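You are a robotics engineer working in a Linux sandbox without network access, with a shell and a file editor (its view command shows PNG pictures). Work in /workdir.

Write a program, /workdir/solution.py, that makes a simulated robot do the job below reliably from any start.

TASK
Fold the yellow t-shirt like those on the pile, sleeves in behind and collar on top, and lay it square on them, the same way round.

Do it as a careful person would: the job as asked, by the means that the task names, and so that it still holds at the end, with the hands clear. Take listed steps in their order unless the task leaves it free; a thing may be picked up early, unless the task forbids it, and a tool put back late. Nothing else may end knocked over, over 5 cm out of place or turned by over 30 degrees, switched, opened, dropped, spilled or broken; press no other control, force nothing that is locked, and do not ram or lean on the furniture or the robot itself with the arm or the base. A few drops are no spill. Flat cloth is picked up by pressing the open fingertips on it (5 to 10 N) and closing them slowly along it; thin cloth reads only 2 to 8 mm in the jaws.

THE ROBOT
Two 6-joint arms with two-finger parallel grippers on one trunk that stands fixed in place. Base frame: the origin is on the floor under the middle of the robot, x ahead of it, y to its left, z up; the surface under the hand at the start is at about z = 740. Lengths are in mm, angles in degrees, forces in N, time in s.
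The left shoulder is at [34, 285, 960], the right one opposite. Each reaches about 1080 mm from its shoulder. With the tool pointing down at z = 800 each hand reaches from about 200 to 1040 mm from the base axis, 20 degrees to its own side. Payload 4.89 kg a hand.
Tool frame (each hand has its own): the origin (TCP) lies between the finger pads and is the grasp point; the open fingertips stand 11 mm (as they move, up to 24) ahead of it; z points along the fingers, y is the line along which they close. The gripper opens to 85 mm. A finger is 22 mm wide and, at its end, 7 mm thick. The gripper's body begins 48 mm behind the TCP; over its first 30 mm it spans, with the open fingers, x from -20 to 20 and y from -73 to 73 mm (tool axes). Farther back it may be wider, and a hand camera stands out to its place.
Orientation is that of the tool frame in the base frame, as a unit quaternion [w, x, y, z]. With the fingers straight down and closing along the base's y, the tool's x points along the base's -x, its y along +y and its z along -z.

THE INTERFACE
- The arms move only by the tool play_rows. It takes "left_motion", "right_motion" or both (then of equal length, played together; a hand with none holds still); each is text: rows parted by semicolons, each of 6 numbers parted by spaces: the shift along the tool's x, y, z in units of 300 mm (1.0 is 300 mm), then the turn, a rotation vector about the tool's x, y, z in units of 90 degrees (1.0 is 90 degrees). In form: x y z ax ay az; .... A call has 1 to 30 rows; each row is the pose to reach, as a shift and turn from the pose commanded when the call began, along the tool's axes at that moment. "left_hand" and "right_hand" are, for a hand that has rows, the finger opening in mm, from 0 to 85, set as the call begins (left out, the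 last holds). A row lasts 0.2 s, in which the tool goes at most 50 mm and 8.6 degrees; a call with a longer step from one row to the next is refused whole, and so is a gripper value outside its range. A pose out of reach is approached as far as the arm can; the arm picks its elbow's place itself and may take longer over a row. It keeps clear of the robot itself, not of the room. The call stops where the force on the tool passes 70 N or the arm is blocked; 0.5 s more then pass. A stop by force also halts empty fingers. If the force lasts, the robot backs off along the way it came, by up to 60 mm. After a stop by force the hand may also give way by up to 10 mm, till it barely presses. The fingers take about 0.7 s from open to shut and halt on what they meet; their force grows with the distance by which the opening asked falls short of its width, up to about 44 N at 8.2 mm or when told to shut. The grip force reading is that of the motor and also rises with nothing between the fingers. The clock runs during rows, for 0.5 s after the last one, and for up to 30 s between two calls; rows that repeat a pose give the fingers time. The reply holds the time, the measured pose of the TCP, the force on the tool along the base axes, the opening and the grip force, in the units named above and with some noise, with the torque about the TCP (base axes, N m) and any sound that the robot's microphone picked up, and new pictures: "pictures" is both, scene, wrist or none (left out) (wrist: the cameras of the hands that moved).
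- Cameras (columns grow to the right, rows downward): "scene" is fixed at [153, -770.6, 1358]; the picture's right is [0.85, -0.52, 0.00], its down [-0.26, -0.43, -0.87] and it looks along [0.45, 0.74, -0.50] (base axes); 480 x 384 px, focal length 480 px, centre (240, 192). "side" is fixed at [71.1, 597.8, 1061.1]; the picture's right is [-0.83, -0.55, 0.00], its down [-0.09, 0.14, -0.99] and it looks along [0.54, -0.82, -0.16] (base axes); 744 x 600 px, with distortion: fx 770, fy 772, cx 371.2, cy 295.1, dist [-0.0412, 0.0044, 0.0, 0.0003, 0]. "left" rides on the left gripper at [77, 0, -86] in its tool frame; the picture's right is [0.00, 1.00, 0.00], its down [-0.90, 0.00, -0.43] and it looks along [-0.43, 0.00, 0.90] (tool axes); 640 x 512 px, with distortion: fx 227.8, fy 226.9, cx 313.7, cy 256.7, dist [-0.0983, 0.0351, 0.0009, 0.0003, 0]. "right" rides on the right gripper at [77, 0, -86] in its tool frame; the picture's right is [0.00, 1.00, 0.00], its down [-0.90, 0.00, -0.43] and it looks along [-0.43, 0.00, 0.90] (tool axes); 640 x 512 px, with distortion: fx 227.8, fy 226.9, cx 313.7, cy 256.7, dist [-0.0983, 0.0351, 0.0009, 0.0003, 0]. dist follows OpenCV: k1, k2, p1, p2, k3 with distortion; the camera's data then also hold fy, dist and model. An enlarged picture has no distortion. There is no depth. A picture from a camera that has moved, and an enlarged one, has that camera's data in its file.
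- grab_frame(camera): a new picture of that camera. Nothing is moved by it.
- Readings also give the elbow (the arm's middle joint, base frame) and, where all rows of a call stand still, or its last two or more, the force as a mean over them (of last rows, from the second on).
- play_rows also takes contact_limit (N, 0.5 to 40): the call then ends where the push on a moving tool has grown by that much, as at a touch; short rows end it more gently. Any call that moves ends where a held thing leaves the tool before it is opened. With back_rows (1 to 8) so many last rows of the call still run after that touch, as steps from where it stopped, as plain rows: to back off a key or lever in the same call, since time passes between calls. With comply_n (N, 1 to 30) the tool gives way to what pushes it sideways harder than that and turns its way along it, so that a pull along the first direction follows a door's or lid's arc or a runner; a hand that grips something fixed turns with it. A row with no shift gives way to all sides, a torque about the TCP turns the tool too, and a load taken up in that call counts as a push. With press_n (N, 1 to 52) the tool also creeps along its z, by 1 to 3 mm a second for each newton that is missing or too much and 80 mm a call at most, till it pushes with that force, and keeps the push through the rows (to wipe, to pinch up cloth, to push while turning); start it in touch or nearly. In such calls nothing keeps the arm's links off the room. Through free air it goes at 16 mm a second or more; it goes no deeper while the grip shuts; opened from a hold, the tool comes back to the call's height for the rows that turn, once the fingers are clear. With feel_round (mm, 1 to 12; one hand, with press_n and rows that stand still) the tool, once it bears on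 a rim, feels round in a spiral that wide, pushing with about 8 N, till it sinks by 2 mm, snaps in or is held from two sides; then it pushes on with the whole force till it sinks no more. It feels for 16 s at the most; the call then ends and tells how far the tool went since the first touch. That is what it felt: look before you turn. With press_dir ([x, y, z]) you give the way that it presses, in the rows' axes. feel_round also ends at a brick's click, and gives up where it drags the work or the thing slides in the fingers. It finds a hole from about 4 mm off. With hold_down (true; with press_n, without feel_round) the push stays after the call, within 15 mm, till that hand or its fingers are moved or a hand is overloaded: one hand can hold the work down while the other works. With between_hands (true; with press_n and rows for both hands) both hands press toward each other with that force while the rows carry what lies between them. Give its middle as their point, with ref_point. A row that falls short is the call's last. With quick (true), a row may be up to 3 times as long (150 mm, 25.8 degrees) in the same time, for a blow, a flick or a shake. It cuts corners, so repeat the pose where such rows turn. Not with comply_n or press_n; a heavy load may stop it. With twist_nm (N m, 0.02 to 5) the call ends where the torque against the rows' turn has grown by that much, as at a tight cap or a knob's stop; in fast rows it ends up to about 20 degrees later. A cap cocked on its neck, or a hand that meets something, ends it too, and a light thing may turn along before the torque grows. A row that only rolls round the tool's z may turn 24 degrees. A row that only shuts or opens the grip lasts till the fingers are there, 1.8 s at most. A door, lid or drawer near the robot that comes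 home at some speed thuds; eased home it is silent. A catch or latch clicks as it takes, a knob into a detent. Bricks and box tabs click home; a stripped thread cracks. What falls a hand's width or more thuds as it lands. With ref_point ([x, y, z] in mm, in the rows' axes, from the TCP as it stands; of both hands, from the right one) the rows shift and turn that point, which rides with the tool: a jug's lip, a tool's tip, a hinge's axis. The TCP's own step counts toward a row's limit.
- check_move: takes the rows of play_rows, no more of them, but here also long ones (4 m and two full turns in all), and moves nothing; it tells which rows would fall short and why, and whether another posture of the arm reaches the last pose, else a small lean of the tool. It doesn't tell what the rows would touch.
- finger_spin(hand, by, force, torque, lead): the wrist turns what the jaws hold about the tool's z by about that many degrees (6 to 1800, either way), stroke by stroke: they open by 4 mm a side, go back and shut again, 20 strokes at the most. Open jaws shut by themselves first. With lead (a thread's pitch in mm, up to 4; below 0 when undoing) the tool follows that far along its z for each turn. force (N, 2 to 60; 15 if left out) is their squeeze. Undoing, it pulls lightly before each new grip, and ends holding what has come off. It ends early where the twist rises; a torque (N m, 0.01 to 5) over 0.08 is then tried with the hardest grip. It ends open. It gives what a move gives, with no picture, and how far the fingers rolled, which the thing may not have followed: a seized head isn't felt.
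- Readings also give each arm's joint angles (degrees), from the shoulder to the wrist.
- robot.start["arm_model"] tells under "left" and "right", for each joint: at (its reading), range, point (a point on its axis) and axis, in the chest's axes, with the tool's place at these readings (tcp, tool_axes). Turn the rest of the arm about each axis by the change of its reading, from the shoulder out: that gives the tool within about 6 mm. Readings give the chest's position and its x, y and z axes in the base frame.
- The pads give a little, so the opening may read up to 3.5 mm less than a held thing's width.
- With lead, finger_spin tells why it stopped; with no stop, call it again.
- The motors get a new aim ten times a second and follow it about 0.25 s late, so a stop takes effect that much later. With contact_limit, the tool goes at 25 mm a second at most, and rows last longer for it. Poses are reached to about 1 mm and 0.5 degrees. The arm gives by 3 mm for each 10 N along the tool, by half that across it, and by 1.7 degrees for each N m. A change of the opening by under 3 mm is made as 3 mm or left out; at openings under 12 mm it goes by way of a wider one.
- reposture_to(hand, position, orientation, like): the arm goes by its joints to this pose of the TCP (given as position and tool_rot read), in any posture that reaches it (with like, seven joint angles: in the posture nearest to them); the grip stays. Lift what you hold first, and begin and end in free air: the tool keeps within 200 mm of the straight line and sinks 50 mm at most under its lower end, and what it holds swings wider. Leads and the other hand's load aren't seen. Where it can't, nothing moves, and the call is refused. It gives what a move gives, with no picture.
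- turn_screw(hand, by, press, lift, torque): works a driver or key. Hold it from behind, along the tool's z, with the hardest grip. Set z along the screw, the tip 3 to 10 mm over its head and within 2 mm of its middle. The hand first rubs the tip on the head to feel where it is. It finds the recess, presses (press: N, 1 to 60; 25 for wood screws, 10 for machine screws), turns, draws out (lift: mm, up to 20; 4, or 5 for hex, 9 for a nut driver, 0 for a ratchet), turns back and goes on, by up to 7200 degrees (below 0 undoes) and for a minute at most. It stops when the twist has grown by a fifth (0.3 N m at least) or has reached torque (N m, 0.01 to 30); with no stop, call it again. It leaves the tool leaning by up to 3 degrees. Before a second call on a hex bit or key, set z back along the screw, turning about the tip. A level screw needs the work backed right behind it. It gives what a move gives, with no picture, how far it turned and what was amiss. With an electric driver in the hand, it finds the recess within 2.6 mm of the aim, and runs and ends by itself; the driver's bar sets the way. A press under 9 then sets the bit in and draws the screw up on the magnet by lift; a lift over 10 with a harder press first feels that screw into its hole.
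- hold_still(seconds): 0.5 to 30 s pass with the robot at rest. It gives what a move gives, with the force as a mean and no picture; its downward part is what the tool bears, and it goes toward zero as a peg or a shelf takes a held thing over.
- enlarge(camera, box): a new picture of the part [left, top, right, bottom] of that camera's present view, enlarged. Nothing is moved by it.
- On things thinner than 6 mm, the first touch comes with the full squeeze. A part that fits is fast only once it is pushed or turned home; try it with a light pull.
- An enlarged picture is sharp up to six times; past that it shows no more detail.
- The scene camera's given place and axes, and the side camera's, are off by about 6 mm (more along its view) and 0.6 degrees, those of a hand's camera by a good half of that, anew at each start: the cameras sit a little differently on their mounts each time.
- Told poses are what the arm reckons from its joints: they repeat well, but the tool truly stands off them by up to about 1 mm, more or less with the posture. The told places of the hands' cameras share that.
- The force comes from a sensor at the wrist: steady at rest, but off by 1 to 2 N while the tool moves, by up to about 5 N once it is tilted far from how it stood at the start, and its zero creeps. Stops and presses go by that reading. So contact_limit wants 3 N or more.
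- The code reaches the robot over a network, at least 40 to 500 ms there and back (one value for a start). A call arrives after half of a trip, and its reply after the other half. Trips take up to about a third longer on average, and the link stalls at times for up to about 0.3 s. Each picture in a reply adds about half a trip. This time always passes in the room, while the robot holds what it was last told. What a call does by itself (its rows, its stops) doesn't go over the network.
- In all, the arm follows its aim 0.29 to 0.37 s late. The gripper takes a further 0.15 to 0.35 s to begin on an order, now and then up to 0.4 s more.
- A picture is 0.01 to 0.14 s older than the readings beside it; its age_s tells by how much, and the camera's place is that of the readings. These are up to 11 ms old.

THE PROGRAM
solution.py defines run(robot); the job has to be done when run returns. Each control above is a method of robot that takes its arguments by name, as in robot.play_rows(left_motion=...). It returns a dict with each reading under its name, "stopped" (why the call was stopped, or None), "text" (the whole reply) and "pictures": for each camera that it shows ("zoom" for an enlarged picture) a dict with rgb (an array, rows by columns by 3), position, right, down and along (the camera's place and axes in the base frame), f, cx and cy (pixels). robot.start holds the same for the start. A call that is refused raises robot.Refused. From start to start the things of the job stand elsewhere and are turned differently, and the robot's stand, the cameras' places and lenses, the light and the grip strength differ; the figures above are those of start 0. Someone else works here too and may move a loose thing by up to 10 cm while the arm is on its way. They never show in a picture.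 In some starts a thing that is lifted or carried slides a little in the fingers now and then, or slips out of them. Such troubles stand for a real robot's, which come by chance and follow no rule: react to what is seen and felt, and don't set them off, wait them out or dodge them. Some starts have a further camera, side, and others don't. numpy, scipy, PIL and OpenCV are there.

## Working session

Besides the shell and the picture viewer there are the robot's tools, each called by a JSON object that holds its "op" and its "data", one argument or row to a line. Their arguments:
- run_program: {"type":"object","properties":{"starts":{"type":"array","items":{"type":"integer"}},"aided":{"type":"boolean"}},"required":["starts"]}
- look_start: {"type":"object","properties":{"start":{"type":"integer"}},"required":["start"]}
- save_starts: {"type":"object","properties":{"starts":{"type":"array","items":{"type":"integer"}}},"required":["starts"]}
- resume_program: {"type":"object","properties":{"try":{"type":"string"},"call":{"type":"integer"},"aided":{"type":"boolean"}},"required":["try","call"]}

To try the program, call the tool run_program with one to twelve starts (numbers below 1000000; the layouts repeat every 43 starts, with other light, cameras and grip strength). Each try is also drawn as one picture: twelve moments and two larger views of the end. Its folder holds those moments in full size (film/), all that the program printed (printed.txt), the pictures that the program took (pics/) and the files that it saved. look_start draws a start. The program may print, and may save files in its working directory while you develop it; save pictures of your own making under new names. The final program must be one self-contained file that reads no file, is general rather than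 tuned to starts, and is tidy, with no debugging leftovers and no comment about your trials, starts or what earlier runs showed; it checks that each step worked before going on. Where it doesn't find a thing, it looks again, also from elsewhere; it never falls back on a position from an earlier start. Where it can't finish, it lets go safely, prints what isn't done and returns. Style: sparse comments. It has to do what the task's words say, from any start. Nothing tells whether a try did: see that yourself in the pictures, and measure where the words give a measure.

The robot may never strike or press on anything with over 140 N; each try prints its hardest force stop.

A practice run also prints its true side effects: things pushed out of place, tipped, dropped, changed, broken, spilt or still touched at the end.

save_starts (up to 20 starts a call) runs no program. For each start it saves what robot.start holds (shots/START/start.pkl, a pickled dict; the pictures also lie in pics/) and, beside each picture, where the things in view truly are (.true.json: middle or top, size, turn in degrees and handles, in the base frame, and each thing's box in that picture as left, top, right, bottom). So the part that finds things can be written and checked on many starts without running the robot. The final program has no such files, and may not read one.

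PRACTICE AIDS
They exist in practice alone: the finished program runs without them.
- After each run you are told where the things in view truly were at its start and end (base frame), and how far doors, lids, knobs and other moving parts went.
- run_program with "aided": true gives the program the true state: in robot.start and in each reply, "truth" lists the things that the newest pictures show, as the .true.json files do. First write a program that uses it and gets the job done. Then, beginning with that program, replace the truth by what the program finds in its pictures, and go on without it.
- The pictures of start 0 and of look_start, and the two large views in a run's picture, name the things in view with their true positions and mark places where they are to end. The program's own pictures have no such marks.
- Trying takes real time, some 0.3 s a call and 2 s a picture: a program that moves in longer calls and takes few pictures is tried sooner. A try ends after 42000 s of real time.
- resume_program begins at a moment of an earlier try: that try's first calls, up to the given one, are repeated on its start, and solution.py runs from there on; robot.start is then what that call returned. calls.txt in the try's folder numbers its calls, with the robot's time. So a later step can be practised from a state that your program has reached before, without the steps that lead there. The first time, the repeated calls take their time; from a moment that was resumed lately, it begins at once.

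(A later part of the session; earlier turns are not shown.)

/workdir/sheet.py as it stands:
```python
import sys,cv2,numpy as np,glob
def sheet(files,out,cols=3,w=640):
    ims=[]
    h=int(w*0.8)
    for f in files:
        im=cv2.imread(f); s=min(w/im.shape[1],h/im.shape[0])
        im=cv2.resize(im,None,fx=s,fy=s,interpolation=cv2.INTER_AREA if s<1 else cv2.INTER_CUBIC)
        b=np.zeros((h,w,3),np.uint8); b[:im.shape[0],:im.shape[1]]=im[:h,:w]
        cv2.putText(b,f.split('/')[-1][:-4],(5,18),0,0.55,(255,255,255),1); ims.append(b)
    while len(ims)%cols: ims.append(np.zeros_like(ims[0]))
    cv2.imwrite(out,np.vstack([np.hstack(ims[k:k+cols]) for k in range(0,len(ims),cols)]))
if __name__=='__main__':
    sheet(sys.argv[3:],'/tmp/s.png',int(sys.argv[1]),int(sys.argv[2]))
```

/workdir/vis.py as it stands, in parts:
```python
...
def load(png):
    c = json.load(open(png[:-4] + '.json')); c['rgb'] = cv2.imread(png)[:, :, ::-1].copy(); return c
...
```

View /tmp/s.png

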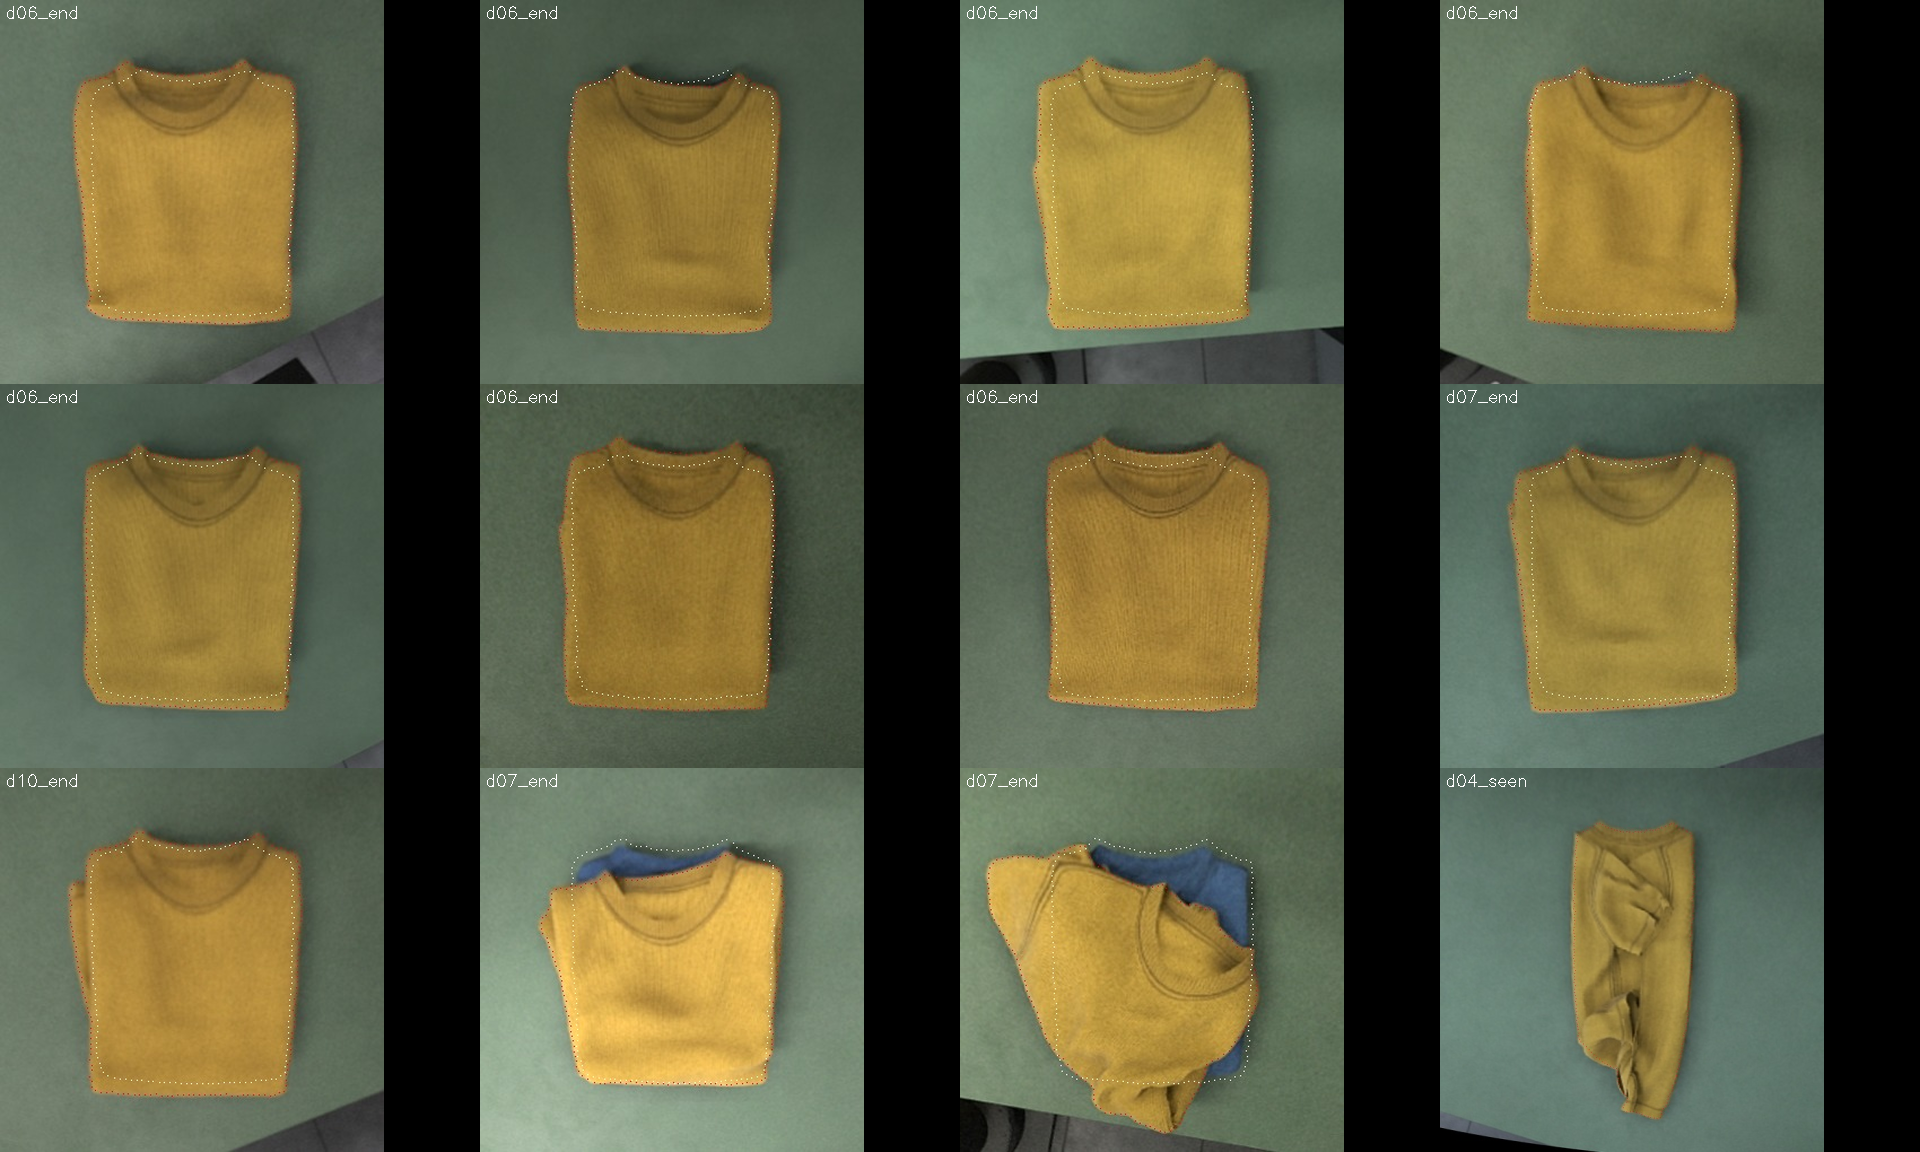

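```bash
cd /workdir && ls shots | head -40 | tr '\n' ' '; cat shots/0/pics/*scene*.true.json | head -c 2500; echo; grep -h PILE runs/015_*/printed.txt; ls runs/015_start46 runs/015_start46/pics | head -80; tail -c 6000 runs/015_start46/printed.txt | head -c 3200
```

```text
0 1 10 11 12 13 14 15 16 17 18 19 2 20 21 22 23 24 25 26 27 28 29 3 4 5 6 7 8 9 {"time_s": 0.0, "things": [{"name": "yellow t-shirt", "centre": [496.0, -127.0, 742.0], "corners": [[276.0, 54.0, 742.0], [254.0, -278.0, 742.0], [594.0, -387.0, 743.0], [627.0, 117.0, 743.0]], "top_z": 748.0, "own_corners": [[254.0, -278.0, 742.0], [276.0, 54.0, 742.0], [627.0, 117.0, 743.0], [594.0, -387.0, 743.0]], "lies_open": 1.0, "neck": [698.0, -141.0, 742.0], "box": [68, 209, 337, 384]}, {"name": "folded blue t-shirt", "centre": [363.0, -546.0, 771.0], "size": [189.0, 229.0, 21.0], "yaw": -122.0, "tilt": 0, "foot_top_z": [761.0, 782.0]}, {"name": "folded grey t-shirt", "centre": [372.0, -543.0, 750.0], "size": [189.0, 229.0, 21.0], "yaw": -124.0, "tilt": 0, "foot_top_z": [738.0, 762.0]}]}
PILE [ 401.8 -502.1] yaw -10.3 L 214.8 W 175.1 top 781.5 ERR [0, 0] 0.7
PILE [ 647.1 -447.4] yaw -25.5 L 216.3 W 175.7 top 783.4 ERR [-2, 1] 0.5
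PILE [ 547.  -412.8] yaw -14.8 L 216.0 W 175.3 top 781.9 ERR [-1, -1] 0.2
PILE [ 546.3 -412.6] yaw -14.8 L 214.2 W 175.3 top 782.8 ERR [-2, -1] 0.2
PILE [ 434.5 -463.7] yaw 5.5 L 215.0 W 175.3 top 783.0 ERR [-3, 1] 0.5
PILE [ 597.3 -352.6] yaw -27.6 L 217.0 W 176.3 top 781.4 ERR [0, 0] 0.4
PILE [ 555.1 -422. ] yaw -16.4 L 216.8 W 176.6 top 779.0 ERR [-2, -1] 0.6
PILE [ 493.2 -484.4] yaw 16.2 L 216.0 W 176.6 top 782.2 ERR [0, 0] 1.2
PILE [ 472.3 -468.6] yaw -26.2 L 217.2 W 177.0 top 780.7 ERR [-1, 0] 0.8
PILE [ 434.7 -451.9] yaw -19.7 L 214.9 W 175.9 top 782.1 ERR [-2, 1] 0.3
PILE [ 434.8 -452.3] yaw -19.8 L 215.9 W 176.0 top 781.5 ERR [-1, 0] 0.2
PILE [ 461.9 -530.8] yaw -8.3 L 215.0 W 176.0 top 780.9 ERR [0, 1] 0.7
PILE [ 362.4 -545.1] yaw -30.9 L 216.4 W 176.3 top 781.8 ERR [-1, 0] 1.1
PILE [ 454.6 -406.8] yaw 15.4 L 214.6 W 175.8 top 782.5 ERR [0, 0] 0.4
runs/015_start46:
calls.txt
d01_seen.jpg
d02_seen.jpg
d03_seen.jpg
d04_seen.jpg
d05_seen.jpg
d06_end.jpg
d07_obl.jpg
film
film.png
pics
printed.txt
solution.py

runs/015_start46/pics:
000_left.json
000_left.png
000_right.json
000_right.png
000_scene.json
000_scene.png
000_side.json
000_side.png
001_left.json
001_left.png
001_right.json
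001_right.png
002_left.json
002_left.png
002_right.json
002_right.png
003_left.json
003_left.png
003_right.json
003_right.png
005_left.json
005_left.png
005_right.json
005_right.png
006_left.json
006_left.png
006_right.json
006_right.png
008_left.json
008_left.png
008_right.json
008_right.png
009_left.json
009_left.png
009_right.json
009_right.png
010_left.json
010_left.png
010_right.json
010_right.png
019_left.json
019_left.png
019_right.json
019_right.png
021_left.json
021_left.png
021_right.json
021_right.png
030_left.json
030_left.png
030_right.json
030_right.png
032_left.json
032_left.png
032_right.json
032_right.png
041_left.json
041_left.png
041_right.json
041_right.png
043_left.json
043_left.png
043_right.json
043_right.png
34, 49, 810] F=[1, 0, 0] o=84.8 g=0.0 tilt=0 | r p=[551, -331, 1000] F=[0, 0, 0] o=85.2 g=0.1 tilt=0
   DIFF shirt_has_moved 3 of 20
  turn_round/spin t=90.2  | l p=[634, 49, 742] F=[1, 0, 1] o=85.2 g=0.3 tilt=0 | r p=[551, -331, 1000] F=[0, 0, 0] o=85.2 g=0.0 tilt=0
  turn_round/spin t=91.7  | l p=[634, 49, 739] F=[1, 0, 1] o=85.2 g=1.0 tilt=0 | r p=[551, -331, 1000] F=[0, 0, 0] o=85.2 g=0.1 tilt=0
  turn_round/spin t=94.3  | l p=[589, 41, 735] F=[1, 0, 5] o=85.2 g=2.0 tilt=0 | r p=[551, -331, 1000] F=[0, 0, 0] o=85.2 g=0.1 tilt=0
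  turn_round/spin t=96.7  | l p=[543, 32, 735] F=[1, 0, 4] o=85.6 g=1.3 tilt=0 | r p=[551, -331, 1000] F=[0, 0, 0] o=85.2 g=0.0 tilt=0
  spin/shift t=97.8  | l p=[543, 32, 813] F=[0, 0, -1] o=84.8 g=0.0 tilt=0 | r p=[552, -331, 1000] F=[0, 0, 0] o=85.2 g=0.1 tilt=0
  look_from/travel t=101.7  | l p=[632, 132, 1020] F=[0, 0, 0] o=84.8 g=0.1 tilt=0 | r p=[511, -97, 1020] F=[0, 0, 0] o=85.2 g=0.1 tilt=0
SEEN origin [639.3 -30.5] yaw 146.9 endyaw 1.6 L 228.8 W 175.9 endW 180.4 over 3.1 neck [229, -2] real 1097
   TRUE SEEN corners [[209, 83], [6, 86], [4, -88], [212, -82]] own [[201, -11], [201, 23], [114, -47], [110, 52]] [744, 744, 757, 753] neck [216, -3] top 774.0 0.27
  lift_onto_pile/pinch t=106.1  | l p=[669, 29, 759] F=[0, -1, 0] o=48.0 g=0.1 tilt=20 | r p=[599, -83, 756] F=[1, 0, 0] o=48.4 g=0.1 tilt=15
   DIFF shirt_has_moved 3 of 10
   DIFF shirt_has_moved 0 of 10
  pinch/press t=107.8  | l p=[665, 28, 747] F=[2, 0, 6] o=48.4 g=0.9 tilt=20 | r p=[597, -81, 745] F=[0, -3, 8] o=48.8 g=1.5 tilt=15
  lift_onto_pile/pinch t=109.9  | l p=[664, 28, 748] F=[-1, 0, 10] o=6.0 g=36.6 tilt=20 | r p=[597, -79, 748] F=[-1, 3, 10] o=6.8 g=36.7 tilt=15
  lift_onto_pile/carry t=116.7  | l p=[703, -266, 1007] F=[0, 0, 1] o=5.6 g=36.7 tilt=24 | r p=[638, -386, 1007] F=[0, 2, 0] o=6.0 g=36.7 tilt=3
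  lift_onto_pile/carry t=118.2  | l p=[745, -359, 1008] F=[0, -1, 1] o=5.2 g=36.6 tilt=42 | r p=[678, -481, 1010] F=[1, 3, 0] o=6.0 g=37.1 tilt=4
   DIFF lift_onto_pile 3 of 12
  lay/carry t=122.0  | l p=[549, -251, 799] F=[0, -2, 2] o=5.2 g=36.9 tilt=15 | r p=[481, -371, 798] F=[2, 2, 1] o=6.4 g=36.8 tilt=3
  lift_onto_pile/lay t=123.5  | l p=[550, -250, 799] F=[0, 0, 0] o=25.2 g=0.0 tilt=15 | r p=[481, -372, 799] F=[0, 0, 0] o=25.2 g=0.1 tilt=3
  lay/shift t=125.1  | l p=[523, -236, 848] F=[0, 0, 0] o=25.2 g=0.0 tilt=15 | r p=[454, -358, 848] F=[0, 0, -1] o=25.2 g=0.1 tilt=3
  look_down/travel t=130.6  | l p=[550, 47, 1032] F=[1, 0, 0] o=85.2 g=0.1 tilt=0 | r p=[640, -377, 1031] F=[0, 0, 0] o=85.2 g=0.0 tilt=0
OFFSET [3, -4] -1.4
END origin [ 494.4 -299.8] yaw -29.0 endyaw -1.4 L 236.6 W 188.4 endW 176.1 over 4.8 neck [237, 5] real 1542
   TRUE END corners [[-113, -88], [94, -103], [103, 94], [-108, 89]] own [[77, 35], [69, -51], [33, 39], [38, -46]] [785, 786, 794, 802] neck [112, -6] top 815.0 0.3
  oblique/travel t=135.0  | l p=[638, -12, 850] F=[2, 2, 2] o=85.2 g=0.1 tilt=49 | r p=[642, -376, 1030] F=[0, 0, 0] o=85.2 g=0.0 tilt=0
                                                                                                                                                                                                         
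```

```bash
cd /workdir && python3 - <<'E'
import json,glob,numpy as np
for k in range(30):
    th={}
    for f in glob.glob(f'shots/{k}/pics/*.true.json'):
        for t in json.load(open(f))['things']: th[t['name']]=t
    y=th['yellow t-shirt']; d=np.array(y['neck'])-y['centre']
    print(k,y['centre'][:2],round(np.degrees(np.arctan2(d[1],d[0]))),[(n,t['centre'],t.get('yaw')) for n,t in th.items() if 'yellow' not in n])
E
ls runs/015_start46/pics | tail -20; cat runs/015_start46/calls.txt | cut -c1-80 | tail -22
```

```text
0 [496.0, -127.0] -4 [('folded blue t-shirt', [363.0, -546.0, 771.0], -122.0), ('folded grey t-shirt', [372.0, -543.0, 750.0], -124.0)]
1 [561.0, 61.0] 8 [('folded blue t-shirt', [548.0, -412.0, 771.0], -105.0), ('folded grey t-shirt', [557.0, -413.0, 750.0], -108.0)]
2 [594.0, -41.0] -15 [('folded blue t-shirt', [437.0, -464.0, 771.0], -85.0), ('folded grey t-shirt', [449.0, -454.0, 750.0], -88.0)]
3 [551.0, 34.0] 9 [('folded blue t-shirt', [597.0, -353.0, 771.0], -118.0), ('folded grey t-shirt', [605.0, -351.0, 750.0], -121.0)]
4 [546.0, -40.0] 6 [('folded blue t-shirt', [404.0, -566.0, 771.0], -97.0), ('folded grey t-shirt', [414.0, -569.0, 750.0], -99.0)]
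5 [684.0, 58.0] 27 [('folded blue t-shirt', [559.0, -441.0, 771.0], -73.0), ('folded grey t-shirt', [568.0, -428.0, 750.0], -75.0)]
6 [674.0, 49.0] 6 [('folded blue t-shirt', [557.0, -422.0, 771.0], -107.0), ('folded grey t-shirt', [566.0, -420.0, 750.0], -110.0)]
7 [669.0, -69.0] 5 [('folded blue t-shirt', [680.0, -445.0, 771.0], -67.0), ('folded grey t-shirt', [688.0, -435.0, 750.0], -70.0)]
8 [576.0, 52.0] 5 [('folded blue t-shirt', [493.0, -484.0, 771.0], -75.0), ('folded grey t-shirt', [502.0, -477.0, 750.0], -77.0)]
9 [540.0, -65.0] -9 [('folded blue t-shirt', [473.0, -469.0, 771.0], -117.0), ('folded grey t-shirt', [481.0, -465.0, 750.0], -120.0)]
10 [533.0, -178.0] -8 [('folded blue t-shirt', [516.0, -609.0, 771.0], -71.0), ('folded grey t-shirt', [524.0, -604.0, 750.0], -73.0)]
11 [522.0, -49.0] -12 [('folded blue t-shirt', [524.0, -505.0, 771.0], -108.0), ('folded grey t-shirt', [534.0, -505.0, 750.0], -110.0)]
12 [549.0, 24.0] 4 [('folded blue t-shirt', [436.0, -453.0, 771.0], -110.0), ('folded grey t-shirt', [445.0, -449.0, 750.0], -113.0)]
13 [524.0, -53.0] -9 [('folded blue t-shirt', [455.0, -407.0, 771.0], -75.0), ('folded grey t-shirt', [465.0, -399.0, 750.0], -78.0)]
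14 [598.0, 34.0] -5 [('folded blue t-shirt', [604.0, -394.0, 771.0], -92.0), ('folded grey t-shirt', [614.0, -391.0, 750.0], -94.0)]
15 [698.0, 112.0] -5 [('folded blue t-shirt', [541.0, -356.0, 771.0], -103.0), ('folded grey t-shirt', [551.0, -358.0, 750.0], -106.0)]
16 [566.0, -70.0] -3 [('folded blue t-shirt', [365.0, -429.0, 771.0], -89.0), ('folded grey t-shirt', [378.0, -420.0, 750.0], -92.0)]
17 [502.0, 41.0] 3 [('folded blue t-shirt', [435.0, -502.0, 771.0], -113.0), ('folded grey t-shirt', [444.0, -497.0, 750.0], -116.0)]
18 [621.0, 43.0] 12 [('folded blue t-shirt', [568.0, -432.0, 771.0], -64.0), ('folded grey t-shirt', [575.0, -423.0, 750.0], -67.0)]
19 [536.0, -22.0] -9 [('folded blue t-shirt', [462.0, -532.0, 771.0], -99.0), ('folded grey t-shirt', [472.0, -536.0, 750.0], -102.0)]
20 [593.0, -4.0] 10 [('folded blue t-shirt', [509.0, -400.0, 771.0], -89.0), ('folded grey t-shirt', [522.0, -393.0, 750.0], -91.0)]
21 [600.0, -8.0] -14 [('folded blue t-shirt', [402.0, -502.0, 771.0], -101.0), ('folded grey t-shirt', [411.0, -505.0, 750.0], -104.0)]
22 [625.0, 218.0] 21 [('folded blue t-shirt', [616.0, -327.0, 771.0], -93.0), ('folded grey t-shirt', [626.0, -329.0, 750.0], -95.0)]
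23 [553.0, 45.0] 8 [('folded blue t-shirt', [456.0, -339.0, 771.0], -67.0), ('folded grey t-shirt', [463.0, -335.0, 750.0], -69.0)]
24 [667.0, 120.0] 18 [('folded blue t-shirt', [579.0, -401.0, 771.0], -91.0), ('folded grey t-shirt', [590.0, -398.0, 750.0], -93.0)]
25 [584.0, 30.0] 19 [('folded blue t-shirt', [584.0, -426.0, 771.0], -99.0), ('folded grey t-shirt', [594.0, -428.0, 750.0], -101.0)]
26 [588.0, -32.0] 3 [('folded blue t-shirt', [648.0, -449.0, 771.0], -116.0), ('folded grey t-shirt', [657.0, -445.0, 750.0], -119.0)]
27 [625.0, 42.0] -17 [('folded blue t-shirt', [622.0, -362.0, 771.0], -76.0), ('folded grey t-shirt', [632.0, -349.0, 750.0], -78.0)]
28 [625.0, -3.0] 16 [('folded blue t-shirt', [411.0, -460.0, 771.0], -91.0), ('folded grey t-shirt', [424.0, -454.0, 750.0], -93.0)]
29 [603.0, -46.0] 21 [('folded blue t-shirt', [565.0, -503.0, 771.0], -61.0), ('folded grey t-shirt', [571.0, -498.0, 750.0], -63.0)]
046_right.json
046_right.png
054_left.json
054_left.png
054_right.json
054_right.png
055_left.json
055_left.png
055_right.json
055_right.png
061_left.json
061_left.png
061_right.json
061_right.png
066_left.json
066_left.png
066_right.json
066_right.png
069_zoom.json
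069_zoom.png
30 74.3 s play_rows
31 78.4 s play_rows
32 80.6 s play_rows
33 84.3 s play_rows
34 88.9 s play_rows
35 90.2 s play_rows
36 91.7 s play_rows
37 94.3 s play_rows
38 96.7 s play_rows
39 97.8 s play_rows
40 101.7 s play_rows
41 106.1 s play_rows
42 107.8 s play_rows
43 109.9 s play_rows
44 116.7 s play_rows
45 118.2 s play_rows
46 122.0 s play_rows
47 123.5 s play_rows
48 125.1 s play_rows
49 130.6 s play_rows
50 135.0 s play_rows
51 135.1 s enlarge
```

```bash
cd /workdir && python3 sheet.py 3 640 runs/015_start46/pics/061_right.png runs/015_start46/pics/061_left.png $(ls runs/015_start44/d*seen.jpg | tail -2) $(ls runs/015_start45/d*seen.jpg | tail -1) runs/015_start46/d07_obl.jpg; grep -n -E "lift_onto_pile|lay/" runs/015_start44/printed.txt | cut -c1-200; cat runs/015_start44/calls.txt | tail -32 | tr '\n' ';'
```

```text
19:  lay/carry t=34.9  | l p=[370, -17, 751] F=[0, 0, 0] o=3.2 g=36.8 tilt=0 | r p=[650, 90, 752] F=[0, 0, 0] o=2.5 g=36.4 tilt=0
21:  lay/shift t=38.4  | l p=[364, 25, 801] F=[0, 0, 0] o=25.5 g=0.0 tilt=0 | r p=[645, 131, 802] F=[0, 0, 0] o=25.2 g=0.0 tilt=0
31:  lay/carry t=58.5  | l p=[655, 30, 757] F=[-1, 0, 0] o=3.2 g=9.0 tilt=0 | r p=[357, 67, 751] F=[0, 1, 1] o=3.5 g=36.9 tilt=0
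33:  lay/shift t=61.9  | l p=[661, -12, 806] F=[0, 0, 0] o=25.2 g=0.0 tilt=0 | r p=[363, 25, 801] F=[0, 1, -1] o=24.5 g=0.1 tilt=0
44:  lay/carry t=80.7  | l p=[691, 145, 760] F=[0, 0, 0] o=4.8 g=37.0 tilt=25 | r p=[709, 9, 760] F=[2, 3, -1] o=3.5 g=36.8 tilt=25
46:  lay/shift t=84.0  | l p=[732, 150, 811] F=[-1, 1, -1] o=24.8 g=0.2 tilt=25 | r p=[751, 14, 811] F=[1, 1, 0] o=25.5 g=0.2 tilt=19
63:INJECTED before lift_onto_pile
64:  lift_onto_pile/pinch t=116.5  | l p=[674, 79, 758] F=[-1, 1, 0] o=48.5 g=0.1 tilt=21 | r p=[631, -38, 757] F=[1, 1, 1] o=48.5 g=0.1 tilt=15
68:  lift_onto_pile/pinch t=120.4  | l p=[670, 78, 748] F=[-1, 1, 9] o=6.5 g=36.9 tilt=20 | r p=[629, -34, 748] F=[0, 3, 10] o=6.8 g=37.4 tilt=15
69:  lift_onto_pile/carry t=127.2  | l p=[664, -263, 999] F=[-1, -2, -1] o=5.5 g=37.2 tilt=19 | r p=[631, -388, 999] F=[1, 4, 0] o=6.0 g=36.9 tilt=3
70:  lift_onto_pile/carry t=129.2  | l p=[712, -409, 998] F=[-1, -4, -1] o=5.5 g=36.6 tilt=46 | r p=[682, -533, 1000] F=[1, 5, 0] o=6.0 g=37.4 tilt=4
71:   DIFF lift_onto_pile 27 of 12
72:  lay/carry t=136.1  | l p=[538, 134, 935] F=[-2, -2, 0] o=5.2 g=36.2 tilt=14 | r p=[493, 13, 933] F=[1, 3, 0] o=6.0 g=37.1 tilt=4
73:  lay/carry t=139.2  | l p=[673, 83, 753] F=[-3, -2, 9] o=5.2 g=37.2 tilt=15 | r p=[627, -37, 754] F=[0, 4, 13] o=6.0 g=36.7 tilt=4
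74:  lift_onto_pile/lay t=142.1  | l p=[673, 83, 756] F=[0, 0, 1] o=24.8 g=0.2 tilt=15 | r p=[629, -37, 758] F=[1, 1, 1] o=24.8 g=0.0 tilt=4
75:  lay/shift t=143.9  | l p=[700, 73, 798] F=[0, 0, 0] o=25.2 g=0.0 tilt=14 | r p=[653, -48, 798] F=[0, 1, 0] o=25.2 g=0.1 tilt=3
85:  lift_onto_pile/pinch t=162.8  | l p=[726, 61, 759] F=[-1, 1, 0] o=48.5 g=0.1 tilt=21 | r p=[675, -46, 757] F=[1, 1, 0] o=48.5 g=0.0 tilt=15
90:  lift_onto_pile/pinch t=168.5  | l p=[720, 58, 750] F=[-2, 1, 11] o=5.5 g=36.8 tilt=21 | r p=[672, -44, 749] F=[0, 3, 11] o=8.5 g=36.8 tilt=15
91:  lift_onto_pile/carry t=175.2  | l p=[646, -317, 967] F=[-2, -4, 0] o=5.2 g=36.4 tilt=21 | r p=[618, -438, 968] F=[1, 5, 1] o=7.5 g=36.6 tilt=3
92:  lift_onto_pile/carry t=176.3  | l p=[652, -368, 971] F=[-1, -4, 0] o=4.8 g=37.1 tilt=29 | r p=[626, -489, 972] F=[1, 5, 1] o=7.5 g=36.7 tilt=3
93:   DIFF lift_onto_pile 3 of 12
94:  lay/carry t=179.6  | l p=[492, -333, 802] F=[0, -4, 4] o=4.8 g=36.9 tilt=15 | r p=[465, -455, 800] F=[2, 4, 3] o=8.0 g=36.6 tilt=4
95:  lift_onto_pile/lay t=182.7  | l p=[493, -334, 803] F=[-1, 0, 0] o=24.8 g=0.1 tilt=14 | r p=[466, -455, 800] F=[0, 1, 1] o=24.8 g=0.7 tilt=3
96:  lay/shift t=184.4  | l p=[464, -323, 848] F=[-1, 0, -1] o=24.8 g=0.0 tilt=14 | r p=[436, -447, 848] F=[0, 0, 0] o=24.8 g=0.0 tilt=3
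38 104.4 s play_rows;39 107.1 s play_rows;40 108.2 s play_rows;41 111.9 s play_rows;42 116.5 s play_rows;43 118.3 s play_rows;44 120.4 s play_rows;45 127.2 s play_rows;46 129.2 s play_rows;47 136.1 s play_rows;48 139.2 s play_rows;49 142.1 s play_rows;50 143.9 s play_rows;51 148.6 s play_rows;52 151.3 s play_rows;53 153.4 s play_rows;54 156.1 s play_rows;55 158.3 s play_rows;56 162.8 s play_rows;57 164.7 s play_rows;58 166.4 s play_rows;59 168.5 s play_rows;60 175.2 s play_rows;61 176.3 s play_rows;62 179.6 s play_rows;63 182.7 s play_rows;64 184.4 s play_rows;65 188.6 s play_rows;66 192.9 s play_rows;67 193.0 s enlarge;68 194.8 s play_rows;69 196.6 s play_rows;
```

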